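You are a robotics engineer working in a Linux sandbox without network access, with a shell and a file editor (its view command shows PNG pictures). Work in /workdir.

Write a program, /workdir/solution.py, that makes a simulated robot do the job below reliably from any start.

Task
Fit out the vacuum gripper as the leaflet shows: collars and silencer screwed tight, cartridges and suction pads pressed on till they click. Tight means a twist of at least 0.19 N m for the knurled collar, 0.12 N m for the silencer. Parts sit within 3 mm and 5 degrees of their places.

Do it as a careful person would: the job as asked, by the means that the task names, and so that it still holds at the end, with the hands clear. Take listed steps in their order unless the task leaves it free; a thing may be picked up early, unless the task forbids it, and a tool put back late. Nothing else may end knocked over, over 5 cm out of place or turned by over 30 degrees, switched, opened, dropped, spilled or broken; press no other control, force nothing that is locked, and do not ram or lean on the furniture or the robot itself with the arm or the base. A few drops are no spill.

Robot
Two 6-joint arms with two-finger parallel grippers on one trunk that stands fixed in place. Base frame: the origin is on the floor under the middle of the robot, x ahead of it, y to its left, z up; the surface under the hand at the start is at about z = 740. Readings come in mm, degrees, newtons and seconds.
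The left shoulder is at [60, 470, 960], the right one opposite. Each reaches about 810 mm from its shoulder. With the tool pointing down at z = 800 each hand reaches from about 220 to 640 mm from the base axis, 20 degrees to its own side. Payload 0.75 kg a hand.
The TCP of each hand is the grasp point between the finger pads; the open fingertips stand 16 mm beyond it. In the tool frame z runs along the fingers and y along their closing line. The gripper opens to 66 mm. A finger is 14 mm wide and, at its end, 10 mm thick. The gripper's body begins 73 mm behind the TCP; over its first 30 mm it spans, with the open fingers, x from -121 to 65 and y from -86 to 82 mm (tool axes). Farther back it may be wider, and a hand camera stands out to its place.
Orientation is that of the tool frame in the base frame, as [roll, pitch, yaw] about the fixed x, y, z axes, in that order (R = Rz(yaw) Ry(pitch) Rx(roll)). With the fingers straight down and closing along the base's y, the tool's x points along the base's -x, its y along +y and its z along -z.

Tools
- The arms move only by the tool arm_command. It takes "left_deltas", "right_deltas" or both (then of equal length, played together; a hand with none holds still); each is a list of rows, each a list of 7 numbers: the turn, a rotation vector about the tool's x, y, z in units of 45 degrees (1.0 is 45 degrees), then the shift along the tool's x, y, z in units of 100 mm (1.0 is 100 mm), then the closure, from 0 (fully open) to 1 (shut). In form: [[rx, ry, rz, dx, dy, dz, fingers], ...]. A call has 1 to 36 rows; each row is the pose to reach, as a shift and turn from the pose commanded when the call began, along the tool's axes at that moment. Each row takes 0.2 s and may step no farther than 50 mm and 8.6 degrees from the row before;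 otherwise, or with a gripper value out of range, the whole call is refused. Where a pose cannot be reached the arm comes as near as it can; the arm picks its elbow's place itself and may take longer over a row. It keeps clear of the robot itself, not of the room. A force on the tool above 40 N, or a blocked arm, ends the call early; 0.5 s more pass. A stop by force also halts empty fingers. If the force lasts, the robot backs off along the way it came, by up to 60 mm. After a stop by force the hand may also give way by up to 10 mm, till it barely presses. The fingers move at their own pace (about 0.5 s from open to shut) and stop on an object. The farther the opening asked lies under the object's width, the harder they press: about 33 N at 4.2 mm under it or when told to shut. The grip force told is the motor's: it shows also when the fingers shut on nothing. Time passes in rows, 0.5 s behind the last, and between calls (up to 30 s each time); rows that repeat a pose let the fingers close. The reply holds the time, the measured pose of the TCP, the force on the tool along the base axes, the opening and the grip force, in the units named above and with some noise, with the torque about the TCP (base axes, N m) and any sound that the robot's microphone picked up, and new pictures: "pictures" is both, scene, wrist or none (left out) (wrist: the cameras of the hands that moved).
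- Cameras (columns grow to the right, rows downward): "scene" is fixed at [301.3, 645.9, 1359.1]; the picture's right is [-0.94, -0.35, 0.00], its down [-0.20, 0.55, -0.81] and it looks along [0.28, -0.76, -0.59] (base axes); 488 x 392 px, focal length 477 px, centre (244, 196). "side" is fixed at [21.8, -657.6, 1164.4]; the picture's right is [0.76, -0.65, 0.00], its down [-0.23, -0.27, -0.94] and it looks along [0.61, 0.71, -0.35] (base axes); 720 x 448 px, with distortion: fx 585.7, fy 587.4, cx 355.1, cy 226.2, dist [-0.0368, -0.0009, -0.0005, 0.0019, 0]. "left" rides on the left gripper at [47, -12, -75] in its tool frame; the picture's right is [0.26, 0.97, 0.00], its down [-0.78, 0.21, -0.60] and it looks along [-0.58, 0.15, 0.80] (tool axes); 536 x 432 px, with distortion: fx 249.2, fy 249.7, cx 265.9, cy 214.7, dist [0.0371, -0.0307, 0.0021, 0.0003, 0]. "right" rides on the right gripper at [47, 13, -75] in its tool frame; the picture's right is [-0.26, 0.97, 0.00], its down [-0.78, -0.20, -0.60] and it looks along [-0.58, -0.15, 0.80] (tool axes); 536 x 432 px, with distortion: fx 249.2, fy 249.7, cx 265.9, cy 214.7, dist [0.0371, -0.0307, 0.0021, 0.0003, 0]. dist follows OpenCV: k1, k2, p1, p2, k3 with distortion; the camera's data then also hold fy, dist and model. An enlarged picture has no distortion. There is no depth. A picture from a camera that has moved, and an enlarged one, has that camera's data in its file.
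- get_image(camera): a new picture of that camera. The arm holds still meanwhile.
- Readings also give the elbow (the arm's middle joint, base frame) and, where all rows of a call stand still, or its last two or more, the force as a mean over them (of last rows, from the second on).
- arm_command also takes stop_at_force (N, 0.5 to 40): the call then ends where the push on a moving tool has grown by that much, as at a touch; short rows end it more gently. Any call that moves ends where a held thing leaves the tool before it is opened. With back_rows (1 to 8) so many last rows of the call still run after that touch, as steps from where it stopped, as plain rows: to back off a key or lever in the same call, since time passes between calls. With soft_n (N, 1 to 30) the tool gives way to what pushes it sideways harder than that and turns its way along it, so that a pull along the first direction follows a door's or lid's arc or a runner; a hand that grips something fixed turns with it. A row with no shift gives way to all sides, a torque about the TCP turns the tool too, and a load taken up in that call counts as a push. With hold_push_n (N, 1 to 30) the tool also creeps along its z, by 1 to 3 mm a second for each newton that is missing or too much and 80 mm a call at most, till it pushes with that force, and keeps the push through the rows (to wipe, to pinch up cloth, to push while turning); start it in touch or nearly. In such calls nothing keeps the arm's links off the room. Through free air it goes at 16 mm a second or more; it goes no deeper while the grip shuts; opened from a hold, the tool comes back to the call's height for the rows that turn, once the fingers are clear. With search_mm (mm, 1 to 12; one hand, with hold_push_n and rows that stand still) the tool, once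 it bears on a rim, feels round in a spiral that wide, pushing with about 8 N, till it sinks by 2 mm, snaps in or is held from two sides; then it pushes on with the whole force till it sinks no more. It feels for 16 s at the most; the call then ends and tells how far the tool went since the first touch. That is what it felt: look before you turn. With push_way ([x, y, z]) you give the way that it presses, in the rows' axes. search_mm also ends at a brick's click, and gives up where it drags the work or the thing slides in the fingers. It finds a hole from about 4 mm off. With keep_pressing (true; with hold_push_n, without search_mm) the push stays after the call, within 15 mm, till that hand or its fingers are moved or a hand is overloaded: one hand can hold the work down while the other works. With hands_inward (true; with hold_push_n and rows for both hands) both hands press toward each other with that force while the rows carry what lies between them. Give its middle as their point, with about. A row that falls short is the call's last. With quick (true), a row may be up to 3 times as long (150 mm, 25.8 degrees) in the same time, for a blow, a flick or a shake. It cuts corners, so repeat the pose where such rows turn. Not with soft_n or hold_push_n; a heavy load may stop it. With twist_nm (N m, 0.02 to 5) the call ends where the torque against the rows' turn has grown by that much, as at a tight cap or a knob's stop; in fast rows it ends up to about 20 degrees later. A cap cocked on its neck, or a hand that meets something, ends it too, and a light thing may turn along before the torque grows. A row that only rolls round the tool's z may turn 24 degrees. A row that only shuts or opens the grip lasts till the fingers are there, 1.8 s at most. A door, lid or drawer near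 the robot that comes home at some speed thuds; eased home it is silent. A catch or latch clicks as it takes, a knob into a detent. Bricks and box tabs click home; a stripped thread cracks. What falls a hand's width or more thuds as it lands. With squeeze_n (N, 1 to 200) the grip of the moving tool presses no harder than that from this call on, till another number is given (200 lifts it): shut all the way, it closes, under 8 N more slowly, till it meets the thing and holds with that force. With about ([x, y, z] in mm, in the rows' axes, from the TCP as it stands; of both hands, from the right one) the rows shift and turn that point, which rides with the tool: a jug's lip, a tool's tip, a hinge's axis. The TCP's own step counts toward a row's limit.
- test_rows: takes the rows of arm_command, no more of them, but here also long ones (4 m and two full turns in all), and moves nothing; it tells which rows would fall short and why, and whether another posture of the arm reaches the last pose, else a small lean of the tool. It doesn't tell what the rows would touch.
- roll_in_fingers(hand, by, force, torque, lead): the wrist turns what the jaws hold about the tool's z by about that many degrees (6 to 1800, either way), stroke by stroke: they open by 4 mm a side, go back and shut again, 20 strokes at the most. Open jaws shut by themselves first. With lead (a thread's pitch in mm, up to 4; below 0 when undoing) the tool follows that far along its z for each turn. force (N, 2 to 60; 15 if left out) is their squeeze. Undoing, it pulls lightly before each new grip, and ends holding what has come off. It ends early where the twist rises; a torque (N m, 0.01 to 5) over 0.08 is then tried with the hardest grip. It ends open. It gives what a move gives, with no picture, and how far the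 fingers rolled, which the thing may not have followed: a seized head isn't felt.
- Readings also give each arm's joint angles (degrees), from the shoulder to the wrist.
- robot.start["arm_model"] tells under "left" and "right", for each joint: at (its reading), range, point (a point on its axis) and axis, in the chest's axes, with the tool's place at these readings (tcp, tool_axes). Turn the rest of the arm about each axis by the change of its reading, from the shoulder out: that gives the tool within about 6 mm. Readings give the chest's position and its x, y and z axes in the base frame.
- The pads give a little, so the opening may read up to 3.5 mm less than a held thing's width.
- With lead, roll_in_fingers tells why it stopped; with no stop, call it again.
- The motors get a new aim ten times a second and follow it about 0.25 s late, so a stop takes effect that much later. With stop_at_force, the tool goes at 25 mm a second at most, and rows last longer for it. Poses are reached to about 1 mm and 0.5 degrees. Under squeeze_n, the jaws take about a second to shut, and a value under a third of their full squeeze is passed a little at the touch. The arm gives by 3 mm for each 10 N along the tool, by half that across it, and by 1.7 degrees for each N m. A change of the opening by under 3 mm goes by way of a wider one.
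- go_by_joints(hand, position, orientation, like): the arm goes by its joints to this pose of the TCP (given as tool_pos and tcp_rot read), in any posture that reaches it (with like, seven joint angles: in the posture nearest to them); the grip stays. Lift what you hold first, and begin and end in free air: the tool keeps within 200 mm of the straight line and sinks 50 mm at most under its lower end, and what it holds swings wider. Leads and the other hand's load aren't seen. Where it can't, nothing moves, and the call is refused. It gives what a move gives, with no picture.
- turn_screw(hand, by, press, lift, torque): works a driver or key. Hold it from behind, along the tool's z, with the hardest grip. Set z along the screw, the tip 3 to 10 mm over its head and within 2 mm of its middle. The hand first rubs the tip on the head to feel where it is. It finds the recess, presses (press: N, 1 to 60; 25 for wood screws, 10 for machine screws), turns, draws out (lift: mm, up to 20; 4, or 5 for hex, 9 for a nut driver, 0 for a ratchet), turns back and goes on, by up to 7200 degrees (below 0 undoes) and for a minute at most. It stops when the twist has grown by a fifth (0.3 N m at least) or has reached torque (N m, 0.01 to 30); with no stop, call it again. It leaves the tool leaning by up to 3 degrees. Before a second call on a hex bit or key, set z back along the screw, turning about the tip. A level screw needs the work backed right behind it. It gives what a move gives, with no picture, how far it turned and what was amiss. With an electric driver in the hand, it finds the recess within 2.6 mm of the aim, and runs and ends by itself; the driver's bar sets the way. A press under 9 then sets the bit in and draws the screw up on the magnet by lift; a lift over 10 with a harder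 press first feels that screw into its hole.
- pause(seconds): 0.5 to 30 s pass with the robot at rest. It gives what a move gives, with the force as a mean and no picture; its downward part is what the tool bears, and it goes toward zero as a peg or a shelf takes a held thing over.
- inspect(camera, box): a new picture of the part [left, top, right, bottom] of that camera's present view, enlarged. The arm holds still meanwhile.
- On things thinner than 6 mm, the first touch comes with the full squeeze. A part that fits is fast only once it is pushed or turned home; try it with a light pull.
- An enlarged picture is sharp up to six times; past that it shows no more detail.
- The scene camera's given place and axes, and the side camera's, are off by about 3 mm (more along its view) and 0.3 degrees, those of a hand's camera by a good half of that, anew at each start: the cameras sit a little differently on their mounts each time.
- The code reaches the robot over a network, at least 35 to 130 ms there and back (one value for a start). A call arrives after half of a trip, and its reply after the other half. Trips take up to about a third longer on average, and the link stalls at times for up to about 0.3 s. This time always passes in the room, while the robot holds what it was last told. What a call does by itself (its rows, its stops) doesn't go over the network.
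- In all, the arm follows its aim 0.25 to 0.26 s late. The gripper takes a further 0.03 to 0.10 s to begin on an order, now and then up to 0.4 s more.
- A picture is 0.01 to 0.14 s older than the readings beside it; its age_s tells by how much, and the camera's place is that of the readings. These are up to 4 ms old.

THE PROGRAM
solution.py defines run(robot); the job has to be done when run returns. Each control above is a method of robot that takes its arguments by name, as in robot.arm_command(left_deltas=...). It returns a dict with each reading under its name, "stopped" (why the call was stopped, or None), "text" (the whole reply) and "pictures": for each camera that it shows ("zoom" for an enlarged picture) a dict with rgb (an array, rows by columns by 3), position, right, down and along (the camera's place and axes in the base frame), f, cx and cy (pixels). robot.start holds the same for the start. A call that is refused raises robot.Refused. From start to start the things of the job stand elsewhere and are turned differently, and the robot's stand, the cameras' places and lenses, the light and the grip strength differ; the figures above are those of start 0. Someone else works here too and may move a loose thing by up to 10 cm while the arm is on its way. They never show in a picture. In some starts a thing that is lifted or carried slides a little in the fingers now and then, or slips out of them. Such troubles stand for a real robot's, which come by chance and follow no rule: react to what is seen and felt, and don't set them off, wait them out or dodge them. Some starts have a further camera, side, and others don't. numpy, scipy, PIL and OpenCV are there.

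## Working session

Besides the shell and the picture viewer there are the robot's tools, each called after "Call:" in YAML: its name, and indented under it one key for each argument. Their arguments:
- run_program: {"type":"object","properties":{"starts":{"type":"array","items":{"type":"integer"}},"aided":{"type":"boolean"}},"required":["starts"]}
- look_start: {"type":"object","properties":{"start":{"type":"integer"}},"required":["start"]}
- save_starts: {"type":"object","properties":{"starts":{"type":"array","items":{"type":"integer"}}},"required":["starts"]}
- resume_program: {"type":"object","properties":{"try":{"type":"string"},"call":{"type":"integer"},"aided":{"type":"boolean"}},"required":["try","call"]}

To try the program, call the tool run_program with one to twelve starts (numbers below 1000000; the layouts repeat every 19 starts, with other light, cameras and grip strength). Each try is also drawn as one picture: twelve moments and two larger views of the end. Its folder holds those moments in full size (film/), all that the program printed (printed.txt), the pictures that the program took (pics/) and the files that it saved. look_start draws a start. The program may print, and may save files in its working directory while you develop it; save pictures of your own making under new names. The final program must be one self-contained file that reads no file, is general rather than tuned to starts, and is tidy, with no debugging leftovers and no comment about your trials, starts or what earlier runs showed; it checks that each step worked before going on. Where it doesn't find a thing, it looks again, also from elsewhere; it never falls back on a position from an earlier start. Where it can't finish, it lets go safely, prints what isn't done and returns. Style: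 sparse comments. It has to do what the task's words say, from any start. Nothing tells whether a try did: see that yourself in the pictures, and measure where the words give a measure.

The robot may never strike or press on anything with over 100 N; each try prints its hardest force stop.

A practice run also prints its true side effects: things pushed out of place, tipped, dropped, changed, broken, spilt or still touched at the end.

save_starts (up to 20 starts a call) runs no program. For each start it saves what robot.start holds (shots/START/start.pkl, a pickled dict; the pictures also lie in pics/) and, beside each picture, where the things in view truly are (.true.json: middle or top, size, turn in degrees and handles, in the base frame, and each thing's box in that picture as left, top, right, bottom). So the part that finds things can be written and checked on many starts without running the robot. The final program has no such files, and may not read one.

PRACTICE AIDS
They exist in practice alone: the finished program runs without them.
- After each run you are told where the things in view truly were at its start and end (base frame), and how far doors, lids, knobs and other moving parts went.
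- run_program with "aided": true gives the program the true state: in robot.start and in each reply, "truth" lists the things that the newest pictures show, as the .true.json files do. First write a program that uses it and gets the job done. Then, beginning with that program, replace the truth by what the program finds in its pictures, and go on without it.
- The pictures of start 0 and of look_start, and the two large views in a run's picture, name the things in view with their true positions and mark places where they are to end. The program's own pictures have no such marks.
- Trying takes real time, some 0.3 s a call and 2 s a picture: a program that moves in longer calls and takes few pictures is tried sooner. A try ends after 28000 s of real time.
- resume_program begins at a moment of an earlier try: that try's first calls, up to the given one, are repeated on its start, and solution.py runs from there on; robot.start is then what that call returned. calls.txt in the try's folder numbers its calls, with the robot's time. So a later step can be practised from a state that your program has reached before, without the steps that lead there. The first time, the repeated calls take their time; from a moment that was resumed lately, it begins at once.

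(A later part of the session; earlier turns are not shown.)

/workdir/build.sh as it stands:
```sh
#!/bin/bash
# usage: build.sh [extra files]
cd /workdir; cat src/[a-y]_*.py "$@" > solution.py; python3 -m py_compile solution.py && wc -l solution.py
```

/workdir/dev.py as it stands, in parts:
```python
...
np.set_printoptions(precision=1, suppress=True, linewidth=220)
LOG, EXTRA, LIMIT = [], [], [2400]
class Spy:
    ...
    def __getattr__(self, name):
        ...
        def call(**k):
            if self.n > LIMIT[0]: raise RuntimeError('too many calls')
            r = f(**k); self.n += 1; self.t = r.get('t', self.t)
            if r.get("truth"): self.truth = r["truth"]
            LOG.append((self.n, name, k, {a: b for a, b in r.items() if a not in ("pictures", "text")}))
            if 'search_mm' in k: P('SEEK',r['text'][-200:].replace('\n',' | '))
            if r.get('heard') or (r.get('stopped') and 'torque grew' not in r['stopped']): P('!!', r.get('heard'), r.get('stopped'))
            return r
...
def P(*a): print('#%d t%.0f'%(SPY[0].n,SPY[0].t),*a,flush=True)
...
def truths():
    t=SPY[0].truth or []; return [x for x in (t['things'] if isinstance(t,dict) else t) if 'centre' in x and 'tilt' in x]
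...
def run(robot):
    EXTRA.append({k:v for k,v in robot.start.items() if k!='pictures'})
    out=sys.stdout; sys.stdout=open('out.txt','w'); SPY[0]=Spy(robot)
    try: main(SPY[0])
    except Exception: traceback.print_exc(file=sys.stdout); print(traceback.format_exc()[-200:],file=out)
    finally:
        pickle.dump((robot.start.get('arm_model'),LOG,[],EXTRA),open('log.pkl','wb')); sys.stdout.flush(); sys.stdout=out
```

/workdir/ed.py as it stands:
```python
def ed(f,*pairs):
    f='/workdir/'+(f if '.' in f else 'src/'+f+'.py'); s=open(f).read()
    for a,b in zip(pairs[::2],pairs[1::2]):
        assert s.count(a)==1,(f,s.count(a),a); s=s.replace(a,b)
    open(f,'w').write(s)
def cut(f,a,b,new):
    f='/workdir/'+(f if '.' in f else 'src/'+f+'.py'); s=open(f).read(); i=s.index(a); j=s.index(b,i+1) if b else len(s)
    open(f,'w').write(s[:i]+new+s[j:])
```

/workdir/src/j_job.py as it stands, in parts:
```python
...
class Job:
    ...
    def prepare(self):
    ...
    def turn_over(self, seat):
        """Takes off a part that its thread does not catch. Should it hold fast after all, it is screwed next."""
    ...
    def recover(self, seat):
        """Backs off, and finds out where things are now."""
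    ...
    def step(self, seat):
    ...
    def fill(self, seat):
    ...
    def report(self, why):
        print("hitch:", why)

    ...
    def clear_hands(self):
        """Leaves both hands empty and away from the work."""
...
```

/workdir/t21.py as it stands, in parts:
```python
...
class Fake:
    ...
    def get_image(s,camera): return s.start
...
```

```bash
cd /workdir && python3 - <<'E'
from ed import *
ed('dev.py','''            if self.n > LIMIT[0]: raise RuntimeError('too many calls')''','''            if self.n > LIMIT[0] or time.time() - T0[0] > LIMIT[1]: raise RuntimeError('too long')''',
'LOG, EXTRA, LIMIT = [], [], [2400]','LOG, EXTRA, LIMIT, T0 = [], [], [2400, 780], [time.time()]',
"""    out=sys.stdout;""","""    T0[0]=time.time(); out=sys.stdout;""")
E
cat > e14.py <<'E'

def main(robot):
    job=Job(robot); job.prepare(); b=job.bench
    for seat in job.seats[:11]:
        if seat.kind=='collar':
            P('===== FLIP',time.time()-T0[0]); upset=False
            for k in range(8):
                try:
                    if upset: job.recover(seat); upset=False
                    if seat.part: job.turn_over(seat); break
                    job.step(seat)
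                except job.faults as why: job.report(why); upset=True
            if upset: job.recover(seat)
        job.fill(seat)
    job.clear_hands()
E
./build.sh dev.py e14.py
```

```text
2040 solution.py
```

Call:
run_program:
  starts: [0,7]
  aided: true

```text
start 0: the program ran to its end; ended at 736 s after 424 calls; force stops 0; side effects: none; picture: runs/027_start0/film.png
truly, at the start (base frame, mm): spacer sleeve middle [654.0, 229.0, 765.0], turned 86.0 degrees; spacer sleeve middle [649.0, 169.0, 765.0], turned 86.0 degrees; spacer sleeve middle [598.0, 233.0, 765.0], turned 86.0 degrees; spacer sleeve middle [594.0, 173.0, 765.0], turned 86.0 degrees; knurled collar middle [542.0, 237.0, 760.0], turned 86.0 degrees; large suction pad middle [536.0, -201.0, 772.0], turned 79.0 degrees; knurled collar middle [538.0, 177.0, 760.0], turned 86.0 degrees; large suction pad middle [450.0, -257.0, 772.0], turned 79.0 degrees; knurled collar middle [486.0, 241.0, 760.0], turned 86.0 degrees; small suction pad middle [522.0, -272.0, 772.0], turned 79.0 degrees; knurled collar middle [482.0, 181.0, 760.0], turned 86.0 degrees; small suction pad middle [464.0, -186.0, 772.0], turned 79.0 degrees; silencer middle [612.0, -253.0, 784.0], turned 79.0 degrees; ejector cartridge middle [621.0, -206.0, 771.0], turned 79.0 degrees; filter cartridge middle [602.0, -300.0, 768.0], turned 79.0 degrees; pad board middle [533.0, -237.0, 753.0], turned -101.0 degrees
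truly, at the end (base frame, mm): spacer sleeve middle [560.0, -68.0, 815.0], turned 58.0 degrees; spacer sleeve middle [460.0, -68.0, 815.0], turned 56.0 degrees; spacer sleeve middle [560.0, 108.0, 815.0], turned 74.0 degrees; spacer sleeve middle [460.0, 108.0, 815.0], turned 102.0 degrees; knurled collar middle [541.0, 237.0, 760.0], turned 86.0 degrees; large suction pad middle [536.0, -201.0, 772.0], turned 79.0 degrees; knurled collar middle [537.0, 177.0, 760.0], turned 86.0 degrees; large suction pad middle [450.0, -257.0, 772.0], turned 79.0 degrees; knurled collar middle [485.0, 241.0, 760.0], turned 86.0 degrees; small suction pad middle [522.0, -272.0, 772.0], turned 79.0 degrees; knurled collar middle [391.0, 143.0, 752.0], turned -45.0 degrees; small suction pad middle [464.0, -186.0, 772.0], turned 79.0 degrees; silencer middle [510.0, 20.0, 822.0], turned 106.0 degrees; ejector cartridge middle [511.0, 64.0, 809.0], turned 105.0 degrees; filter cartridge middle [510.0, -24.0, 806.0], turned 107.0 degrees; sleeve board middle [567.0, 205.0, 750.0], turned -94.0 degrees
truly, parts that move: brown mailer front wall turns from 90 (shut) to 0 (open) degrees: 0 at the start, 0 to 0 on the way, 0 at the end
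f self.n > LIMIT[0] or time.time() - T0[0] > LIMIT[1]: raise RuntimeError('too long')
                                                            ^^^^^^^^^^^^^^^^^^^^^^^^^^^^^^
RuntimeError: too long

start 7: the program ran to its end; ended at 717 s after 433 calls; force stops 0; side effects: vac nut3 is still touched; picture: runs/027_start7/film.png
truly, at the start (base frame, mm): spacer sleeve middle [515.0, 130.0, 765.0], turned 61.0 degrees; spacer sleeve middle [486.0, 78.0, 765.0], turned 61.0 degrees; spacer sleeve middle [466.0, 157.0, 765.0], turned 61.0 degrees; spacer sleeve middle [437.0, 105.0, 765.0], turned 61.0 degrees; knurled collar middle [417.0, 184.0, 760.0], turned 61.0 degrees; large suction pad middle [429.0, -185.0, 772.0], turned 107.0 degrees; knurled collar middle [388.0, 132.0, 760.0], turned 61.0 degrees; large suction pad middle [379.0, -276.0, 772.0], turned 107.0 degrees; knurled collar middle [368.0, 212.0, 760.0], turned 61.0 degrees; small suction pad middle [450.0, -254.0, 772.0], turned 107.0 degrees; knurled collar middle [339.0, 159.0, 760.0], turned 61.0 degrees; small suction pad middle [358.0, -207.0, 772.0], turned 107.0 degrees; silencer middle [519.0, -195.0, 784.0], turned 107.0 degrees; ejector cartridge middle [505.0, -149.0, 771.0], turned 107.0 degrees; filter cartridge middle [534.0, -241.0, 768.0], turned 107.0 degrees; sleeve board middle [427.0, 145.0, 750.0], turned -119.0 degrees
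truly, at the end (base frame, mm): spacer sleeve middle [310.0, 59.0, 815.0], turned 30.0 degrees; spacer sleeve middle [310.0, -118.0, 815.0], turned 94.0 degrees; spacer sleeve middle [410.0, 58.0, 815.0], turned 54.0 degrees; spacer sleeve middle [410.0, -118.0, 815.0], turned 35.0 degrees; knurled collar middle [417.0, 185.0, 760.0], turned 61.0 degrees; large suction pad middle [428.0, -185.0, 772.0], turned 107.0 degrees; knurled collar middle [388.0, 132.0, 760.0], turned 61.0 degrees; large suction pad middle [378.0, -276.0, 772.0], turned 107.0 degrees; knurled collar middle [368.0, 212.0, 760.0], turned 61.0 degrees; small suction pad middle [449.0, -254.0, 772.0], turned 107.0 degrees; knurled collar middle [476.0, 241.0, 785.0], turned -144.0 degrees; small suction pad middle [357.0, -207.0, 772.0], turned 107.0 degrees; silencer middle [360.0, -30.0, 822.0], turned 134.0 degrees; ejector cartridge middle [360.0, 14.0, 809.0], turned 130.0 degrees; filter cartridge middle [360.0, -73.0, 806.0], turned 143.0 degrees; sleeve board middle [427.0, 145.0, 750.0], turned -119.0 degrees
truly, parts that move: brown mailer front wall turns from 90 (shut) to 0 (open) degrees: 0 at the start, 0 to 0 on the way, 0 at the end
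f self.n > LIMIT[0] or time.time() - T0[0] > LIMIT[1]: raise RuntimeError('too long')
                                                            ^^^^^^^^^^^^^^^^^^^^^^^^^^^^^^
RuntimeError: too long
```

```bash
cd /workdir; ./build.sh; for s in 0 7; do awk '/FLIP/{f=1} f' runs/027_start$s/out.txt | grep -vE "^#[0-9]+ t[0-9]+  look" | cut -c1-180 | sed -n '13,60p' | grep -v "^ "; done
```

```text
1935 solution.py
#384 t660   entered True [ -0.1  -0.5 -10.2]
#387 t663   sink 3 calls [ 0.5 -0.1 -0.3] F 5.7
#391 t668   gauge 0.77 n52 z31.3 lean [-0.1  0. ] home 22 true knurled  [560.0, 108.0, 841.0] d[-1.   1.7 -0.3] yaw 77.0 tilt 0
#391 t668 TROUBLE the collar is upside down []
#391 t668 route 3.8s left [387.  134.8 752.5]
#393 t681 PICK left collar [560.4 106.1 847.3] tilt 42  ('axis', array([ 0., -0., -1.]), 'q', array([  41.6,   34.5,   80. ,  -35.2,   35.6, -128.8]))
#400 t690   lower 5 calls [-1.4 -0.6  1.3] F -3.2
#407 t697   lower 7 calls [-0.4 -0.4  2.1] F 0.0
#408 t698   held o 23.8 [ 1.3 -0.1 -1.5]
#412 t702   lift 4 calls [-1.2  0.3 25.9] o 23.8
#412 t702 ===== collar (50, 88)
#412 t702 SET [387.  134.8 752.5] slant 90 tilt 48
#415 t713   grip 0.81 n22 [-0.8  0.   0.7] [0.2 1.6] o 23.8 true knurled  [393.0, 137.0, 792.0] d[ 2.8  2.4 -1.5] yaw -44.0 tilt 89
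#417 t716   grip 0.78 n22 [-0.3 -0.   0.4] [0.1 1.3] o 23.8 true knurled  [394.0, 139.0, 765.0] d[ 2.   1.9 -0.5] yaw -44.0 tilt 92
#419 t718   lower 2 calls [-0.6 -0.1  0.4] F 2.7
#421 t720   sink 2 calls [ 0.5 -0.4  0.7] F 9.4
#423 t723 route 3.0s left [391.2 139.1 745.9]
Traceback (most recent call last):
#386 t639   entered True [-0.2 -0.3 -8.9]
#388 t641   sink 2 calls [ 0.4  0.5 -1.2] F 5.7
#392 t646   gauge 0.77 n52 z31.0 lean [-0.1  0.1] home 22 true knurled  [410.0, 58.0, 841.0] d[ 0.6 -1.1  0. ] yaw 63.0 tilt 0
#392 t646 TROUBLE the collar is upside down []
#392 t646 route 3.8s left [476.  236.  752.5]
#394 t659 PICK left collar [409.5  58.7 847. ] tilt 48  ('axis', array([ 0., -0., -1.]), 'q', array([33.3, 46.5, 65. , 45.9, 80.2, 69.4]))
#397 t664   lower 1 calls [-0.8 -0.4 -0.7] F 1.3
#403 t670   lower 6 calls [-0.7 -0.4  0.9] F 1.0
#404 t671   held o 22.6 [ 1.3  0.  -0.1]
#408 t675   lift 4 calls [ 0.2 -0.9 28.2] o 22.6
#408 t675 ===== collar (50, 88)
#408 t675 SET [476.  236.  752.5] slant 90 tilt 42
#410 t682   grip 0.68 n20 [-0.1 -0.   0.9] [ 0.1 -0.2] o 22.6 true knurled  [481.0, 235.0, 793.0] d[ 2.4 -3.6  0.8] yaw 148.0 tilt 89
#412 t684   grip 0.65 n20 [-0.2  0.   0.4] [0.1 0.3] o 22.5 true knurled  [482.0, 237.0, 767.0] d[-0.5 -0.3 -1. ] yaw 150.0 tilt 89
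#414 t686   lower 2 calls [-0.4 -0.9  0.5] F 2.4
#416 t688   sink 2 calls [ 0.8  0.5 -0.1] F 7.4
#418 t690 route 1.3s left [478.9 241.3 745.9]
#420 t698 PICK left collar [476.9 234.7 752.5] tilt 30  ('axis', array([0.5, 0.9, 0. ]), 'q', array([16.5, 39.3, 83.1, 29.6, 67.1, 63.7]))
#424 t704   lower 2 calls [ 0.1 -0.2  0.8] F 2.1
#428 t708   lower 4 calls [-0.8 -0.1  1. ] F 1.7
#429 t709   held o 22.2 [ 0.2 -0.  -0.3]
#432 t712   lift 3 calls [ 2.1  1.1 22.7] o 22.2
#432 t712 SET [478.9 241.3 745.9] slant 28 tilt 32
Traceback (most recent call last):
```

```bash
cd /workdir && cat > e14.py <<'E'

def main(robot):
    LIMIT[1]=1500
    job=Job(robot); job.prepare(); b=job.bench
    k=int(abs(robot.start['left_tool_pos'][0]*10))%4
    job.fill(job.seats[3+k]); seat=job.seats[7+k]
    P('===== FLIP',seat.at); upset=False
    for k in range(8):
        try:
            if upset: job.recover(seat); upset=False
            if seat.part: job.turn_over(seat); break
            job.step(seat)
        except job.faults as why: job.report(why); upset=True
    job.fill(seat)
    job.clear_hands(); robot.get_image(camera='scene')
    P('END',seat.done,[(t['centre'],t['tilt']) for t in truths() if 'collar' in t['name'] and t['centre'][2]!=760])
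E
./build.sh dev.py e14.py
```

```text
2041 solution.py
```

Call:
run_program:
  starts: [0,1,2,4,7,9,12,15,16,17]
  aided: true

```text
start 0: the program ran to its end; ended at 417 s after 224 calls; force stops 0; side effects: none; picture: runs/028_start0/film.png
truly, at the start (base frame, mm): spacer sleeve middle [654.0, 229.0, 765.0], turned 86.0 degrees; spacer sleeve middle [649.0, 169.0, 765.0], turned 86.0 degrees; spacer sleeve middle [598.0, 233.0, 765.0], turned 86.0 degrees; spacer sleeve middle [594.0, 173.0, 765.0], turned 86.0 degrees; knurled collar middle [542.0, 237.0, 760.0], turned 86.0 degrees; large suction pad middle [536.0, -201.0, 772.0], turned 79.0 degrees; knurled collar middle [538.0, 177.0, 760.0], turned 86.0 degrees; large suction pad middle [450.0, -257.0, 772.0], turned 79.0 degrees; knurled collar middle [486.0, 241.0, 760.0], turned 86.0 degrees; small suction pad middle [522.0, -272.0, 772.0], turned 79.0 degrees; knurled collar middle [482.0, 181.0, 760.0], turned 86.0 degrees; small suction pad middle [464.0, -186.0, 772.0], turned 79.0 degrees; silencer middle [612.0, -253.0, 784.0], turned 79.0 degrees; ejector cartridge middle [621.0, -206.0, 771.0], turned 79.0 degrees; filter cartridge middle [602.0, -300.0, 768.0], turned 79.0 degrees; pad board middle [533.0, -237.0, 753.0], turned -101.0 degrees
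truly, at the end (base frame, mm): spacer sleeve middle [653.0, 229.0, 765.0], turned 86.0 degrees; spacer sleeve middle [649.0, 170.0, 765.0], turned 86.0 degrees; spacer sleeve middle [460.0, 108.0, 815.0], turned 73.0 degrees; spacer sleeve middle [593.0, 173.0, 765.0], turned 86.0 degrees; knurled collar middle [542.0, 237.0, 760.0], turned 86.0 degrees; large suction pad middle [536.0, -201.0, 772.0], turned 79.0 degrees; knurled collar middle [537.0, 177.0, 760.0], turned 86.0 degrees; large suction pad middle [450.0, -257.0, 772.0], turned 79.0 degrees; knurled collar middle [460.0, 108.0, 832.0], turned -176.0 degrees; small suction pad middle [522.0, -272.0, 772.0], turned 79.0 degrees; knurled collar middle [482.0, 181.0, 760.0], turned 86.0 degrees; small suction pad middle [464.0, -186.0, 772.0], turned 79.0 degrees; silencer middle [612.0, -253.0, 784.0], turned 79.0 degrees; ejector cartridge middle [621.0, -206.0, 771.0], turned 79.0 degrees; filter cartridge middle [602.0, -300.0, 768.0], turned 79.0 degrees; brown mailer front wall middle [405.0, -670.0, 741.0], turned to 0.0 degrees (shut 90.0, open 0.0)
truly, parts that move: brown mailer front wall turns from 90 (shut) to 0 (open) degrees: 0 at the start, 0 to 0 on the way, 0 at the end

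start 1: the program ran to its end; ended at 564 s after 297 calls; force stops 0; side effects: none; picture: runs/028_start1/film.png
truly, at the start (base frame, mm): spacer sleeve middle [592.0, 151.0, 765.0], turned 58.0 degrees; spacer sleeve middle [560.0, 100.0, 765.0], turned 58.0 degrees; spacer sleeve middle [544.0, 180.0, 765.0], turned 58.0 degrees; spacer sleeve middle [512.0, 129.0, 765.0], turned 58.0 degrees; knurled collar middle [497.0, 210.0, 760.0], turned 58.0 degrees; large suction pad middle [494.0, -101.0, 772.0], turned 100.0 degrees; knurled collar middle [465.0, 159.0, 760.0], turned 58.0 degrees; large suction pad middle [434.0, -185.0, 772.0], turned 100.0 degrees; knurled collar middle [449.0, 240.0, 760.0], turned 58.0 degrees; small suction pad middle [507.0, -172.0, 772.0], turned 100.0 degrees; knurled collar middle [417.0, 189.0, 760.0], turned 58.0 degrees; small suction pad middle [421.0, -114.0, 772.0], turned 100.0 degrees; silencer middle [583.0, -122.0, 784.0], turned 100.0 degrees; ejector cartridge middle [575.0, -75.0, 771.0], turned 100.0 degrees; filter cartridge middle [591.0, -169.0, 768.0], turned 100.0 degrees; pad board middle [504.0, -136.0, 753.0], turned -80.0 degrees
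truly, at the end (base frame, mm): spacer sleeve middle [592.0, 151.0, 765.0], turned 58.0 degrees; spacer sleeve middle [560.0, 100.0, 765.0], turned 58.0 degrees; spacer sleeve middle [360.0, -68.0, 815.0], turned 25.0 degrees; spacer sleeve middle [512.0, 129.0, 765.0], turned 58.0 degrees; knurled collar middle [497.0, 210.0, 760.0], turned 58.0 degrees; large suction pad middle [494.0, -101.0, 772.0], turned 100.0 degrees; knurled collar middle [465.0, 159.0, 760.0], turned 58.0 degrees; large suction pad middle [434.0, -185.0, 772.0], turned 100.0 degrees; knurled collar middle [360.0, -68.0, 832.0], turned 6.0 degrees; small suction pad middle [507.0, -172.0, 772.0], turned 100.0 degrees; knurled collar middle [417.0, 189.0, 760.0], turned 58.0 degrees; small suction pad middle [421.0, -114.0, 772.0], turned 100.0 degrees; silencer middle [583.0, -122.0, 784.0], turned 100.0 degrees; ejector cartridge middle [575.0, -75.0, 771.0], turned 100.0 degrees; filter cartridge middle [591.0, -169.0, 768.0], turned 100.0 degrees; brown mailer front wall middle [305.0, -670.0, 741.0], turned to 0.0 degrees (shut 90.0, open 0.0)
truly, parts that move: brown mailer front wall turns from 90 (shut) to 0 (open) degrees: 0 at the start, 0 to 0 on the way, 0 at the end

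start 2: the program ran to its end; ended at 710 s after 359 calls; force stops 0; side effects: none; picture: runs/028_start2/film.png
truly, at the start (base frame, mm): spacer sleeve middle [633.0, 230.0, 765.0], turned 69.0 degrees; spacer sleeve middle [612.0, 174.0, 765.0], turned 69.0 degrees; spacer sleeve middle [581.0, 250.0, 765.0], turned 69.0 degrees; spacer sleeve middle [560.0, 194.0, 765.0], turned 69.0 degrees; knurled collar middle [529.0, 270.0, 760.0], turned 69.0 degrees; large suction pad middle [567.0, -156.0, 772.0], turned 101.0 degrees; knurled collar middle [507.0, 214.0, 760.0], turned 69.0 degrees; large suction pad middle [508.0, -241.0, 772.0], turned 101.0 degrees; knurled collar middle [476.0, 290.0, 760.0], turned 69.0 degrees; small suction pad middle [581.0, -226.0, 772.0], turned 101.0 degrees; knurled collar middle [455.0, 234.0, 760.0], turned 69.0 degrees; small suction pad middle [494.0, -170.0, 772.0], turned 101.0 degrees; silencer middle [656.0, -174.0, 784.0], turned 101.0 degrees; ejector cartridge middle [647.0, -127.0, 771.0], turned 101.0 degrees; filter cartridge middle [666.0, -221.0, 768.0], turned 101.0 degrees; brown mailer front wall middle [405.0, -670.0, 741.0], turned to 0.0 degrees (shut 90.0, open 0.0)
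truly, at the end (base frame, mm): spacer sleeve middle [633.0, 230.0, 765.0], turned 69.0 degrees; spacer sleeve middle [612.0, 174.0, 765.0], turned 69.0 degrees; spacer sleeve middle [561.0, -68.0, 815.0], turned 56.0 degrees; spacer sleeve middle [559.0, 194.0, 765.0], turned 69.0 degrees; knurled collar middle [529.0, 270.0, 760.0], turned 69.0 degrees; large suction pad middle [567.0, -156.0, 772.0], turned 101.0 degrees; knurled collar middle [507.0, 214.0, 760.0], turned 69.0 degrees; large suction pad middle [508.0, -241.0, 772.0], turned 101.0 degrees; knurled collar middle [560.0, -68.0, 832.0], turned 62.0 degrees; small suction pad middle [581.0, -226.0, 772.0], turned 101.0 degrees; knurled collar middle [455.0, 234.0, 760.0], turned 69.0 degrees; small suction pad middle [494.0, -170.0, 772.0], turned 101.0 degrees; silencer middle [656.0, -174.0, 784.0], turned 101.0 degrees; ejector cartridge middle [647.0, -127.0, 771.0], turned 101.0 degrees; filter cartridge middle [666.0, -221.0, 768.0], turned 101.0 degrees; brown mailer front wall middle [405.0, -670.0, 741.0], turned to 0.0 degrees (shut 90.0, open 0.0)
truly, parts that move: brown mailer front wall turns from 90 (shut) to 0 (open) degrees: 0 at the start, 0 to 0 on the way, 0 at the end

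start 4: the program ran to its end; ended at 575 s after 313 calls; force stops 0; side effects: none; picture: runs/028_start4/film.png
truly, at the start (base frame, mm): spacer sleeve middle [460.0, 163.0, 765.0], turned 94.0 degrees; spacer sleeve middle [464.0, 103.0, 765.0], turned 94.0 degrees; spacer sleeve middle [405.0, 159.0, 765.0], turned 94.0 degrees; spacer sleeve middle [409.0, 99.0, 765.0], turned 94.0 degrees; knurled collar middle [349.0, 155.0, 760.0], turned 94.0 degrees; large suction pad middle [435.0, -283.0, 772.0], turned 80.0 degrees; knurled collar middle [353.0, 95.0, 760.0], turned 94.0 degrees; large suction pad middle [350.0, -340.0, 772.0], turned 80.0 degrees; knurled collar middle [293.0, 151.0, 760.0], turned 94.0 degrees; small suction pad middle [423.0, -353.0, 772.0], turned 80.0 degrees; knurled collar middle [297.0, 91.0, 760.0], turned 94.0 degrees; small suction pad middle [362.0, -270.0, 772.0], turned 80.0 degrees; silencer middle [512.0, -333.0, 784.0], turned 80.0 degrees; ejector cartridge middle [520.0, -286.0, 771.0], turned 80.0 degrees; filter cartridge middle [503.0, -380.0, 768.0], turned 80.0 degrees; sleeve board middle [379.0, 127.0, 750.0], turned -86.0 degrees
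truly, at the end (base frame, mm): spacer sleeve middle [460.0, 163.0, 765.0], turned 94.0 degrees; spacer sleeve middle [464.0, 103.0, 765.0], turned 94.0 degrees; spacer sleeve middle [404.0, 159.0, 765.0], turned 94.0 degrees; spacer sleeve middle [461.0, 8.0, 815.0], turned 92.0 degrees; knurled collar middle [348.0, 155.0, 760.0], turned 94.0 degrees; large suction pad middle [435.0, -283.0, 772.0], turned 80.0 degrees; knurled collar middle [353.0, 96.0, 760.0], turned 94.0 degrees; large suction pad middle [350.0, -340.0, 772.0], turned 80.0 degrees; knurled collar middle [293.0, 152.0, 760.0], turned 94.0 degrees; small suction pad middle [423.0, -353.0, 772.0], turned 80.0 degrees; knurled collar middle [460.0, 8.0, 832.0], turned 63.0 degrees; small suction pad middle [362.0, -270.0, 772.0], turned 80.0 degrees; silencer middle [512.0, -333.0, 784.0], turned 80.0 degrees; ejector cartridge middle [520.0, -286.0, 771.0], turned 80.0 degrees; filter cartridge middle [503.0, -380.0, 768.0], turned 80.0 degrees; brown mailer left front ear middle [307.0, -665.0, 741.0], turned to -0.0 degrees (shut 90.0, open 0.0)
truly, parts that move: brown mailer left front ear turns from 90 (shut) to 0 (open) degrees: -0 at the start, -0 to -0 on the way, -0 at the end

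start 7: the program ran to its end; ended at 446 s after 205 calls; force stops 6, the hardest at 40 N; side effects: none; picture: runs/028_start7/film.png
truly, at the start (base frame, mm): spacer sleeve middle [515.0, 130.0, 765.0], turned 61.0 degrees; spacer sleeve middle [486.0, 78.0, 765.0], turned 61.0 degrees; spacer sleeve middle [466.0, 157.0, 765.0], turned 61.0 degrees; spacer sleeve middle [437.0, 105.0, 765.0], turned 61.0 degrees; knurled collar middle [417.0, 184.0, 760.0], turned 61.0 degrees; large suction pad middle [429.0, -185.0, 772.0], turned 107.0 degrees; knurled collar middle [388.0, 132.0, 760.0], turned 61.0 degrees; large suction pad middle [379.0, -276.0, 772.0], turned 107.0 degrees; knurled collar middle [368.0, 212.0, 760.0], turned 61.0 degrees; small suction pad middle [450.0, -254.0, 772.0], turned 107.0 degrees; knurled collar middle [339.0, 159.0, 760.0], turned 61.0 degrees; small suction pad middle [358.0, -207.0, 772.0], turned 107.0 degrees; silencer middle [519.0, -195.0, 784.0], turned 107.0 degrees; ejector cartridge middle [505.0, -149.0, 771.0], turned 107.0 degrees; filter cartridge middle [534.0, -241.0, 768.0], turned 107.0 degrees; sleeve board middle [427.0, 145.0, 750.0], turned -119.0 degrees
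truly, at the end (base frame, mm): spacer sleeve middle [515.0, 130.0, 765.0], turned 61.0 degrees; spacer sleeve middle [486.0, 77.0, 765.0], turned 61.0 degrees; spacer sleeve middle [310.0, -118.0, 815.0], turned 31.0 degrees; spacer sleeve middle [437.0, 104.0, 765.0], turned 61.0 degrees; knurled collar middle [417.0, 184.0, 760.0], turned 61.0 degrees; large suction pad middle [429.0, -185.0, 772.0], turned 107.0 degrees; knurled collar middle [310.0, -118.0, 832.0], turned 12.0 degrees; large suction pad middle [379.0, -276.0, 772.0], turned 107.0 degrees; knurled collar middle [368.0, 211.0, 760.0], turned 61.0 degrees; small suction pad middle [450.0, -254.0, 772.0], turned 107.0 degrees; knurled collar middle [339.0, 159.0, 760.0], turned 61.0 degrees; small suction pad middle [358.0, -207.0, 772.0], turned 107.0 degrees; silencer middle [519.0, -195.0, 784.0], turned 107.0 degrees; ejector cartridge middle [505.0, -149.0, 771.0], turned 107.0 degrees; filter cartridge middle [534.0, -241.0, 768.0], turned 107.0 degrees; brown mailer front wall middle [256.0, -720.0, 741.0], turned to 0.0 degrees (shut 90.0, open 0.0)
truly, parts that move: brown mailer front wall turns from 90 (shut) to 0 (open) degrees: 0 at the start, 0 to 0 on the way, 0 at the end

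start 9: the program ran to its end; ended at 768 s after 378 calls; force stops 0; side effects: vac nut0 on the floor; picture: runs/028_start9/film.png
truly, at the start (base frame, mm): spacer sleeve middle [586.0, 256.0, 765.0], turned 80.0 degrees; spacer sleeve middle [576.0, 197.0, 765.0], turned 80.0 degrees; spacer sleeve middle [531.0, 266.0, 765.0], turned 80.0 degrees; spacer sleeve middle [521.0, 207.0, 765.0], turned 80.0 degrees; knurled collar middle [476.0, 276.0, 760.0], turned 80.0 degrees; large suction pad middle [533.0, -161.0, 772.0], turned 77.0 degrees; knurled collar middle [466.0, 217.0, 760.0], turned 80.0 degrees; large suction pad middle [445.0, -215.0, 772.0], turned 77.0 degrees; knurled collar middle [421.0, 286.0, 760.0], turned 80.0 degrees; small suction pad middle [517.0, -231.0, 772.0], turned 77.0 degrees; knurled collar middle [411.0, 226.0, 760.0], turned 80.0 degrees; small suction pad middle [461.0, -145.0, 772.0], turned 77.0 degrees; silencer middle [607.0, -215.0, 784.0], turned 77.0 degrees; ejector cartridge middle [618.0, -168.0, 771.0], turned 77.0 degrees; filter cartridge middle [596.0, -262.0, 768.0], turned 77.0 degrees; pad board middle [529.0, -197.0, 753.0], turned -103.0 degrees
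truly, at the end (base frame, mm): spacer sleeve middle [559.0, 108.0, 815.0], turned 65.0 degrees; spacer sleeve middle [576.0, 197.0, 765.0], turned 80.0 degrees; spacer sleeve middle [531.0, 266.0, 765.0], turned 80.0 degrees; spacer sleeve middle [521.0, 207.0, 765.0], turned 80.0 degrees; knurled collar middle [448.0, 36.0, 12.0], turned 40.0 degrees; large suction pad middle [533.0, -161.0, 772.0], turned 77.0 degrees; knurled collar middle [560.0, 108.0, 832.0], turned 66.0 degrees; large suction pad middle [445.0, -215.0, 772.0], turned 77.0 degrees; knurled collar middle [421.0, 286.0, 760.0], turned 80.0 degrees; small suction pad middle [517.0, -231.0, 772.0], turned 77.0 degrees; knurled collar middle [411.0, 226.0, 760.0], turned 80.0 degrees; small suction pad middle [461.0, -145.0, 772.0], turned 77.0 degrees; silencer middle [607.0, -215.0, 784.0], turned 77.0 degrees; ejector cartridge middle [618.0, -168.0, 771.0], turned 77.0 degrees; filter cartridge middle [596.0, -262.0, 768.0], turned 77.0 degrees; brown mailer front wall middle [405.0, -670.0, 741.0], turned to 0.0 degrees (shut 90.0, open 0.0)
truly, parts that move: brown mailer front wall turns from 90 (shut) to 0 (open) degrees: 0 at the start, 0 to 0 on the way, 0 at the end; brown mailer left outer wall turns from 90 (shut) to 0 (open) degrees: -0 at the start, -0 to -0 on the way, -0 at the end

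start 12: the program ran to its end; ended at 777 s after 351 calls; force stops 0; side effects: vac nut2 on the floor; picture: runs/028_start12/film.png
truly, at the start (base frame, mm): spacer sleeve middle [546.0, 281.0, 765.0], turned 69.0 degrees; spacer sleeve middle [525.0, 225.0, 765.0], turned 69.0 degrees; spacer sleeve middle [493.0, 301.0, 765.0], turned 69.0 degrees; spacer sleeve middle [472.0, 244.0, 765.0], turned 69.0 degrees; knurled collar middle [441.0, 320.0, 760.0], turned 69.0 degrees; large suction pad middle [514.0, -95.0, 772.0], turned 67.0 degrees; knurled collar middle [420.0, 264.0, 760.0], turned 69.0 degrees; large suction pad middle [418.0, -133.0, 772.0], turned 67.0 degrees; knurled collar middle [388.0, 340.0, 760.0], turned 69.0 degrees; small suction pad middle [486.0, -162.0, 772.0], turned 67.0 degrees; knurled collar middle [367.0, 284.0, 760.0], turned 69.0 degrees; small suction pad middle [445.0, -67.0, 772.0], turned 67.0 degrees; silencer middle [577.0, -161.0, 784.0], turned 67.0 degrees; ejector cartridge middle [596.0, -116.0, 771.0], turned 67.0 degrees; filter cartridge middle [559.0, -205.0, 768.0], turned 67.0 degrees; sleeve board middle [457.0, 282.0, 750.0], turned -111.0 degrees
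truly, at the end (base frame, mm): spacer sleeve middle [546.0, 281.0, 765.0], turned 69.0 degrees; spacer sleeve middle [459.0, 208.0, 815.0], turned 56.0 degrees; spacer sleeve middle [493.0, 301.0, 765.0], turned 69.0 degrees; spacer sleeve middle [472.0, 244.0, 765.0], turned 69.0 degrees; knurled collar middle [460.0, 208.0, 832.0], turned 46.0 degrees; large suction pad middle [514.0, -95.0, 772.0], turned 67.0 degrees; knurled collar middle [420.0, 264.0, 760.0], turned 69.0 degrees; large suction pad middle [418.0, -133.0, 772.0], turned 67.0 degrees; knurled collar middle [-43.0, 577.0, 6.0], turned -53.0 degrees; small suction pad middle [486.0, -162.0, 772.0], turned 67.0 degrees; knurled collar middle [367.0, 284.0, 760.0], turned 69.0 degrees; small suction pad middle [445.0, -67.0, 772.0], turned 67.0 degrees; silencer middle [577.0, -161.0, 784.0], turned 67.0 degrees; ejector cartridge middle [596.0, -116.0, 771.0], turned 67.0 degrees; filter cartridge middle [559.0, -205.0, 768.0], turned 67.0 degrees; brown mailer right front ear middle [307.0, -675.0, 741.0], turned to -0.0 degrees (shut 90.0, open 0.0)
truly, parts that move: brown mailer right front ear turns from 90 (shut) to 0 (open) degrees: -0 at the start, -0 to -0 on the way, -0 at the end

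start 15: the program ran to its end; ended at 597 s after 307 calls; force stops 0; side effects: none; picture: runs/028_start15/film.png
truly, at the start (base frame, mm): spacer sleeve middle [455.0, 96.0, 765.0], turned 92.0 degrees; spacer sleeve middle [457.0, 36.0, 765.0], turned 92.0 degrees; spacer sleeve middle [399.0, 94.0, 765.0], turned 92.0 degrees; spacer sleeve middle [401.0, 34.0, 765.0], turned 92.0 degrees; knurled collar middle [343.0, 92.0, 760.0], turned 92.0 degrees; large suction pad middle [417.0, -293.0, 772.0], turned 112.0 degrees; knurled collar middle [345.0, 32.0, 760.0], turned 92.0 degrees; large suction pad middle [376.0, -388.0, 772.0], turned 112.0 degrees; knurled collar middle [287.0, 90.0, 760.0], turned 92.0 degrees; small suction pad middle [445.0, -360.0, 772.0], turned 112.0 degrees; knurled collar middle [289.0, 30.0, 760.0], turned 92.0 degrees; small suction pad middle [349.0, -321.0, 772.0], turned 112.0 degrees; silencer middle [509.0, -295.0, 784.0], turned 112.0 degrees; ejector cartridge middle [491.0, -250.0, 771.0], turned 112.0 degrees; filter cartridge middle [527.0, -339.0, 768.0], turned 112.0 degrees; sleeve board middle [372.0, 63.0, 750.0], turned -88.0 degrees
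truly, at the end (base frame, mm): spacer sleeve middle [455.0, 96.0, 765.0], turned 92.0 degrees; spacer sleeve middle [457.0, 36.0, 765.0], turned 92.0 degrees; spacer sleeve middle [399.0, 94.0, 765.0], turned 92.0 degrees; spacer sleeve middle [310.0, -218.0, 815.0], turned 75.0 degrees; knurled collar middle [343.0, 92.0, 760.0], turned 92.0 degrees; large suction pad middle [417.0, -293.0, 772.0], turned 112.0 degrees; knurled collar middle [345.0, 32.0, 760.0], turned 92.0 degrees; large suction pad middle [376.0, -388.0, 772.0], turned 112.0 degrees; knurled collar middle [287.0, 90.0, 760.0], turned 92.0 degrees; small suction pad middle [445.0, -360.0, 772.0], turned 112.0 degrees; knurled collar middle [310.0, -218.0, 832.0], turned 100.0 degrees; small suction pad middle [349.0, -321.0, 772.0], turned 112.0 degrees; silencer middle [509.0, -295.0, 784.0], turned 112.0 degrees; ejector cartridge middle [491.0, -250.0, 771.0], turned 112.0 degrees; filter cartridge middle [527.0, -339.0, 768.0], turned 112.0 degrees; brown mailer left front ear middle [257.0, -715.0, 741.0], turned to -0.0 degrees (shut 90.0, open 0.0)
truly, parts that move: brown mailer left front ear turns from 90 (shut) to 0 (open) degrees: -0 at the start, -0 to -0 on the way, -0 at the end

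start 16: the program ran to its end; ended at 626 s after 333 calls; force stops 0; side effects: none; picture: runs/028_start16/film.png
truly, at the start (base frame, mm): spacer sleeve middle [582.0, 257.0, 765.0], turned 69.0 degrees; spacer sleeve middle [560.0, 201.0, 765.0], turned 69.0 degrees; spacer sleeve middle [529.0, 277.0, 765.0], turned 69.0 degrees; spacer sleeve middle [508.0, 221.0, 765.0], turned 69.0 degrees; knurled collar middle [477.0, 297.0, 760.0], turned 69.0 degrees; large suction pad middle [526.0, -101.0, 772.0], turned 62.0 degrees; knurled collar middle [455.0, 241.0, 760.0], turned 69.0 degrees; large suction pad middle [427.0, -130.0, 772.0], turned 62.0 degrees; knurled collar middle [425.0, 318.0, 760.0], turned 69.0 degrees; small suction pad middle [492.0, -165.0, 772.0], turned 62.0 degrees; knurled collar middle [403.0, 262.0, 760.0], turned 69.0 degrees; small suction pad middle [460.0, -66.0, 772.0], turned 62.0 degrees; silencer middle [584.0, -172.0, 784.0], turned 62.0 degrees; ejector cartridge middle [606.0, -129.0, 771.0], turned 62.0 degrees; filter cartridge middle [561.0, -214.0, 768.0], turned 62.0 degrees; brown mailer right front ear middle [357.0, -725.0, 741.0], turned to -0.0 degrees (shut 90.0, open 0.0)
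truly, at the end (base frame, mm): spacer sleeve middle [582.0, 257.0, 765.0], turned 69.0 degrees; spacer sleeve middle [560.0, 201.0, 765.0], turned 69.0 degrees; spacer sleeve middle [529.0, 277.0, 765.0], turned 69.0 degrees; spacer sleeve middle [410.0, -18.0, 815.0], turned 53.0 degrees; knurled collar middle [477.0, 297.0, 760.0], turned 69.0 degrees; large suction pad middle [526.0, -101.0, 772.0], turned 62.0 degrees; knurled collar middle [455.0, 241.0, 760.0], turned 69.0 degrees; large suction pad middle [427.0, -130.0, 772.0], turned 62.0 degrees; knurled collar middle [425.0, 318.0, 760.0], turned 69.0 degrees; small suction pad middle [492.0, -165.0, 772.0], turned 62.0 degrees; knurled collar middle [410.0, -18.0, 832.0], turned 19.0 degrees; small suction pad middle [460.0, -66.0, 772.0], turned 62.0 degrees; silencer middle [584.0, -172.0, 784.0], turned 62.0 degrees; ejector cartridge middle [606.0, -129.0, 771.0], turned 62.0 degrees; filter cartridge middle [561.0, -214.0, 768.0], turned 62.0 degrees; brown mailer right front ear middle [357.0, -725.0, 741.0], turned to -0.0 degrees (shut 90.0, open 0.0)
truly, parts that move: brown mailer right front ear turns from 90 (shut) to 0 (open) degrees: -0 at the start, -0 to -0 on the way, -0 at the end

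start 17: the program ran to its end; ended at 568 s after 309 calls; force stops 0; side effects: none; picture: runs/028_start17/film.png
truly, at the start (base frame, mm): spacer sleeve middle [570.0, 211.0, 765.0], turned 81.0 degrees; spacer sleeve middle [561.0, 152.0, 765.0], turned 81.0 degrees; spacer sleeve middle [515.0, 220.0, 765.0], turned 81.0 degrees; spacer sleeve middle [506.0, 161.0, 765.0], turned 81.0 degrees; knurled collar middle [460.0, 229.0, 760.0], turned 81.0 degrees; large suction pad middle [597.0, -129.0, 772.0], turned 100.0 degrees; knurled collar middle [450.0, 169.0, 760.0], turned 81.0 degrees; large suction pad middle [536.0, -213.0, 772.0], turned 100.0 degrees; knurled collar middle [404.0, 237.0, 760.0], turned 81.0 degrees; small suction pad middle [609.0, -200.0, 772.0], turned 100.0 degrees; knurled collar middle [395.0, 178.0, 760.0], turned 81.0 degrees; small suction pad middle [524.0, -142.0, 772.0], turned 100.0 degrees; silencer middle [685.0, -151.0, 784.0], turned 100.0 degrees; ejector cartridge middle [677.0, -103.0, 771.0], turned 100.0 degrees; filter cartridge middle [694.0, -198.0, 768.0], turned 100.0 degrees; brown mailer right front ear middle [407.0, -775.0, 741.0], turned to -0.0 degrees (shut 90.0, open 0.0)
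truly, at the end (base frame, mm): spacer sleeve middle [570.0, 211.0, 765.0], turned 81.0 degrees; spacer sleeve middle [561.0, 152.0, 765.0], turned 81.0 degrees; spacer sleeve middle [460.0, 108.0, 815.0], turned 66.0 degrees; spacer sleeve middle [506.0, 161.0, 765.0], turned 81.0 degrees; knurled collar middle [460.0, 229.0, 760.0], turned 81.0 degrees; large suction pad middle [597.0, -129.0, 772.0], turned 100.0 degrees; knurled collar middle [450.0, 169.0, 760.0], turned 81.0 degrees; large suction pad middle [536.0, -213.0, 772.0], turned 100.0 degrees; knurled collar middle [404.0, 237.0, 760.0], turned 81.0 degrees; small suction pad middle [609.0, -200.0, 772.0], turned 100.0 degrees; knurled collar middle [460.0, 108.0, 832.0], turned -73.0 degrees; small suction pad middle [524.0, -142.0, 772.0], turned 100.0 degrees; silencer middle [685.0, -151.0, 784.0], turned 100.0 degrees; ejector cartridge middle [677.0, -103.0, 771.0], turned 100.0 degrees; filter cartridge middle [694.0, -198.0, 768.0], turned 100.0 degrees; brown mailer front wall middle [405.0, -670.0, 741.0], turned to 0.0 degrees (shut 90.0, open 0.0)
truly, parts that move: brown mailer right front ear turns from 90 (shut) to 0 (open) degrees: -0 at the start, -0 to -0 on the way, -0 at the end; brown mailer front wall turns from 90 (shut) to 0 (open) degrees: 0 at the start, 0 to 0 on the way, 0 at the end
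```

```bash
cd /workdir; ./build.sh >/dev/null; for s in 0 1 2 4 7 9 12 15 16 17; do echo "== $s"; awk '/FLIP/{f=1} f' runs/028_start$s/out.txt | grep -E "TROUBLE|SET|found|END|thud|FLIP" | sed -E 's/ t[0-9]+//; s/None \[.*//; s/the commanded pose is now the measured one//' | cut -c1-135 | head -14; done
```

```text
== 0
#50 ===== FLIP (-50, 88)
#78 TROUBLE the collar is upside down []
#91 SET [387.  134.8 752.5] slant 90 tilt 42
#92 !! thud stopped in row 8 (left hand): the held thing left the tool; 
#92 TROUBLE stopped in row 8 (left hand): the held thing left the tool;  ['deliver', 'set_down', 'bring', 'travel', 'drive', 'play']
#101   found [444.1 -19.2 740. ] [0. 0. 1.] 
#224 END True [([460.0, 108.0, 832.0], 0)]
== 1
#47 ===== FLIP (-50, -88)
#78 TROUBLE the collar is upside down []
#92 SET [ 358.5 -199.9  752.5] slant 90 tilt 32
#117 SET [ 354.4 -195.5  745.9] slant 28 tilt 39
#153 TROUBLE the collar is upside down []
#171 SET [ 358.5 -199.9  752.5] slant 90 tilt 32
#196 SET [ 354.4 -195.5  745.9] slant 28 tilt 39
#297 END True [([360.0, -68.0, 832.0], 0)]
== 2
#72 ===== FLIP (50, -88)
#84 SET [403.6  23.6 740. ] slant 0 tilt 0
#125 TROUBLE the collar is upside down []
#139 SET [ 397.8 -130.5  752.5] slant 90 tilt 42
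#170 SET [ 393.5 -126.4  745.9] slant 28 tilt 38
#210 TROUBLE the collar is upside down []
#226 SET [ 397.8 -130.5  752.5] slant 90 tilt 42
#255 SET [ 393.5 -126.4  745.9] slant 28 tilt 38
#359 END True [([560.0, -68.0, 832.0], 0)]
== 4
#48 ===== FLIP (50, 88)
#77 TROUBLE the collar is upside down []
#89 SET [547.8 187.9 752.5] slant 90 tilt 30
#112 SET [550.6 193.2 745.9] slant 28 tilt 39
#156 TROUBLE the collar is upside down []
#175 SET [547.8 188.  752.5] slant 90 tilt 30
#200 SET [550.6 193.2 745.9] slant 28 tilt 39
#313 END True [([460.0, 8.0, 832.0], 0)]
== 7
#45 ===== FLIP (-50, -88)
#73 TROUBLE the collar is upside down []
#90 TROUBLE stopped in row 2 (left hand): the force on the tool passed its limit at 40 N (the readings are from after the stop);  ['fet
#94 TROUBLE stopped in row 2 (left hand): the force on the tool passed its limit at 40 N (the readings are from after the stop);  ['wit
#98 TROUBLE stopped in row 2 (left hand): the force on the tool passed its limit at 40 N (the readings are from after the stop);  ['wit
#103 TROUBLE stopped in row 2 (left hand): the force on the tool passed its limit at 40 N (the readings are from after the stop);  ['wi
#109 TROUBLE stopped in row 2 (left hand): the force on the tool passed its limit at 40 N (the readings are from after the stop);  ['wi
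#117 TROUBLE stopped in row 2 (left hand): the force on the tool passed its limit at 40 N (the readings are from after the stop);  ['wi
#117 SET [476.  236.  752.5] slant 90 tilt 42
#118 TROUBLE stopped in row 6 (left hand): the held thing left the tool;  ['deliver', 'set_down', 'bring', 'travel', 'drive', 'play']
#132   found [ 310.  -117.2  835. ] [0. 0. 1.] frame [([417.0, 184.0, 760.0], 0), ([310.0, -118.0, 841.0], 0), ([368.0, 211.0, 760.0], 
#205 END True [([310.0, -118.0, 832.0], 0)]
== 9
#43 ===== FLIP (50, 88)
#75 TROUBLE the collar is upside down []
#88 SET [393.8 133.7 752.5] slant 90 tilt 42
#115 SET [398.1 137.9 745.9] slant 28 tilt 32
#130 TROUBLE the collar is not where it was ['fetch', 'grasp', 'pinch', 'see']
#144   found [388.2  65.  740. ] [0. 0. 1.] 
#174 TROUBLE the collar is upside down []
#189 SET [393.8 133.7 752.5] slant 90 tilt 42
#217 SET [398.1 137.9 745.9] slant 28 tilt 32
#243 !! thud, thud stopped in row 10 (left hand): the held thing left the tool; 
#243 TROUBLE stopped in row 10 (left hand): the held thing left the tool;  ['deliver', 'insert', 'bring', 'travel', 'drive', 'play']
#244 !! thud None
#272   NOT found [403.3 136.8 923.9] [ 0. -0.  1.] 
#378 END True [([448.0, 36.0, 12.0], 90), ([560.0, 108.0, 832.0], 0)]
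== 12
#46 ===== FLIP (50, 88)
#73 TROUBLE the collar is upside down []
#86 SET [528.3 386.  752.5] slant 90 tilt 30
#109 SET [529.3 391.9 745.9] slant 28 tilt 26
#145 TROUBLE the collar is upside down []
#160 SET [528.2 386.  752.5] slant 90 tilt 30
#161 !! thud, thud stopped in row 10 (left hand): the held thing left the tool; 
#161 TROUBLE stopped in row 10 (left hand): the held thing left the tool;  ['deliver', 'set_down', 'bring', 'travel', 'drive', 'play']
#162 !! thud None
#196   found [404.4  80.  804. ] [0. 0. 1.] 
#206 TROUBLE the fingers did not close on the collar ['fetch', 'grasp', 'pinch']
#246   NOT found [405.6  80.1 804. ] [0. 0. 1.] 
#351 END True [([460.0, 208.0, 832.0], 0), ([-43.0, 577.0, 6.0], 180)]
== 15
#47 ===== FLIP (-50, -88)
#76 TROUBLE the collar is upside down []
#88 SET [ 570.  -400.8  752.5] slant 90 tilt 42
#109 SET [ 569.2 -394.8  745.9] slant 28 tilt 38
#150 TROUBLE the collar is upside down []
#163 SET [ 570.  -400.8  752.5] slant 90 tilt 42
#190 SET [ 569.2 -394.8  745.9] slant 28 tilt 38
#307 END True [([310.0, -218.0, 832.0], 0)]
== 16
#42 ===== FLIP (-50, -88)
#72 TROUBLE the collar is upside down []
#87 SET [ 368.4 -214.1  752.5] slant 90 tilt 42
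#116 SET [ 364.5 -209.6  745.9] slant 28 tilt 32
#153 TROUBLE the collar is upside down []
#168 SET [ 368.4 -214.1  752.5] slant 90 tilt 42
#195 SET [ 364.5 -209.6  745.9] slant 28 tilt 32
#333 END True [([410.0, -18.0, 832.0], 0)]
== 17
#51 ===== FLIP (-50, 88)
#77 TROUBLE the collar is upside down []
#90 SET [390.9  72.1 752.5] slant 90 tilt 24
#115 SET [389.9  78.  745.9] slant 28 tilt 20
#155 TROUBLE the collar is upside down []
#170 SET [390.9  72.1 752.5] slant 90 tilt 24
#195 SET [389.9  78.  745.9] slant 28 tilt 20
#309 END True [([460.0, 108.0, 832.0], 0)]
```

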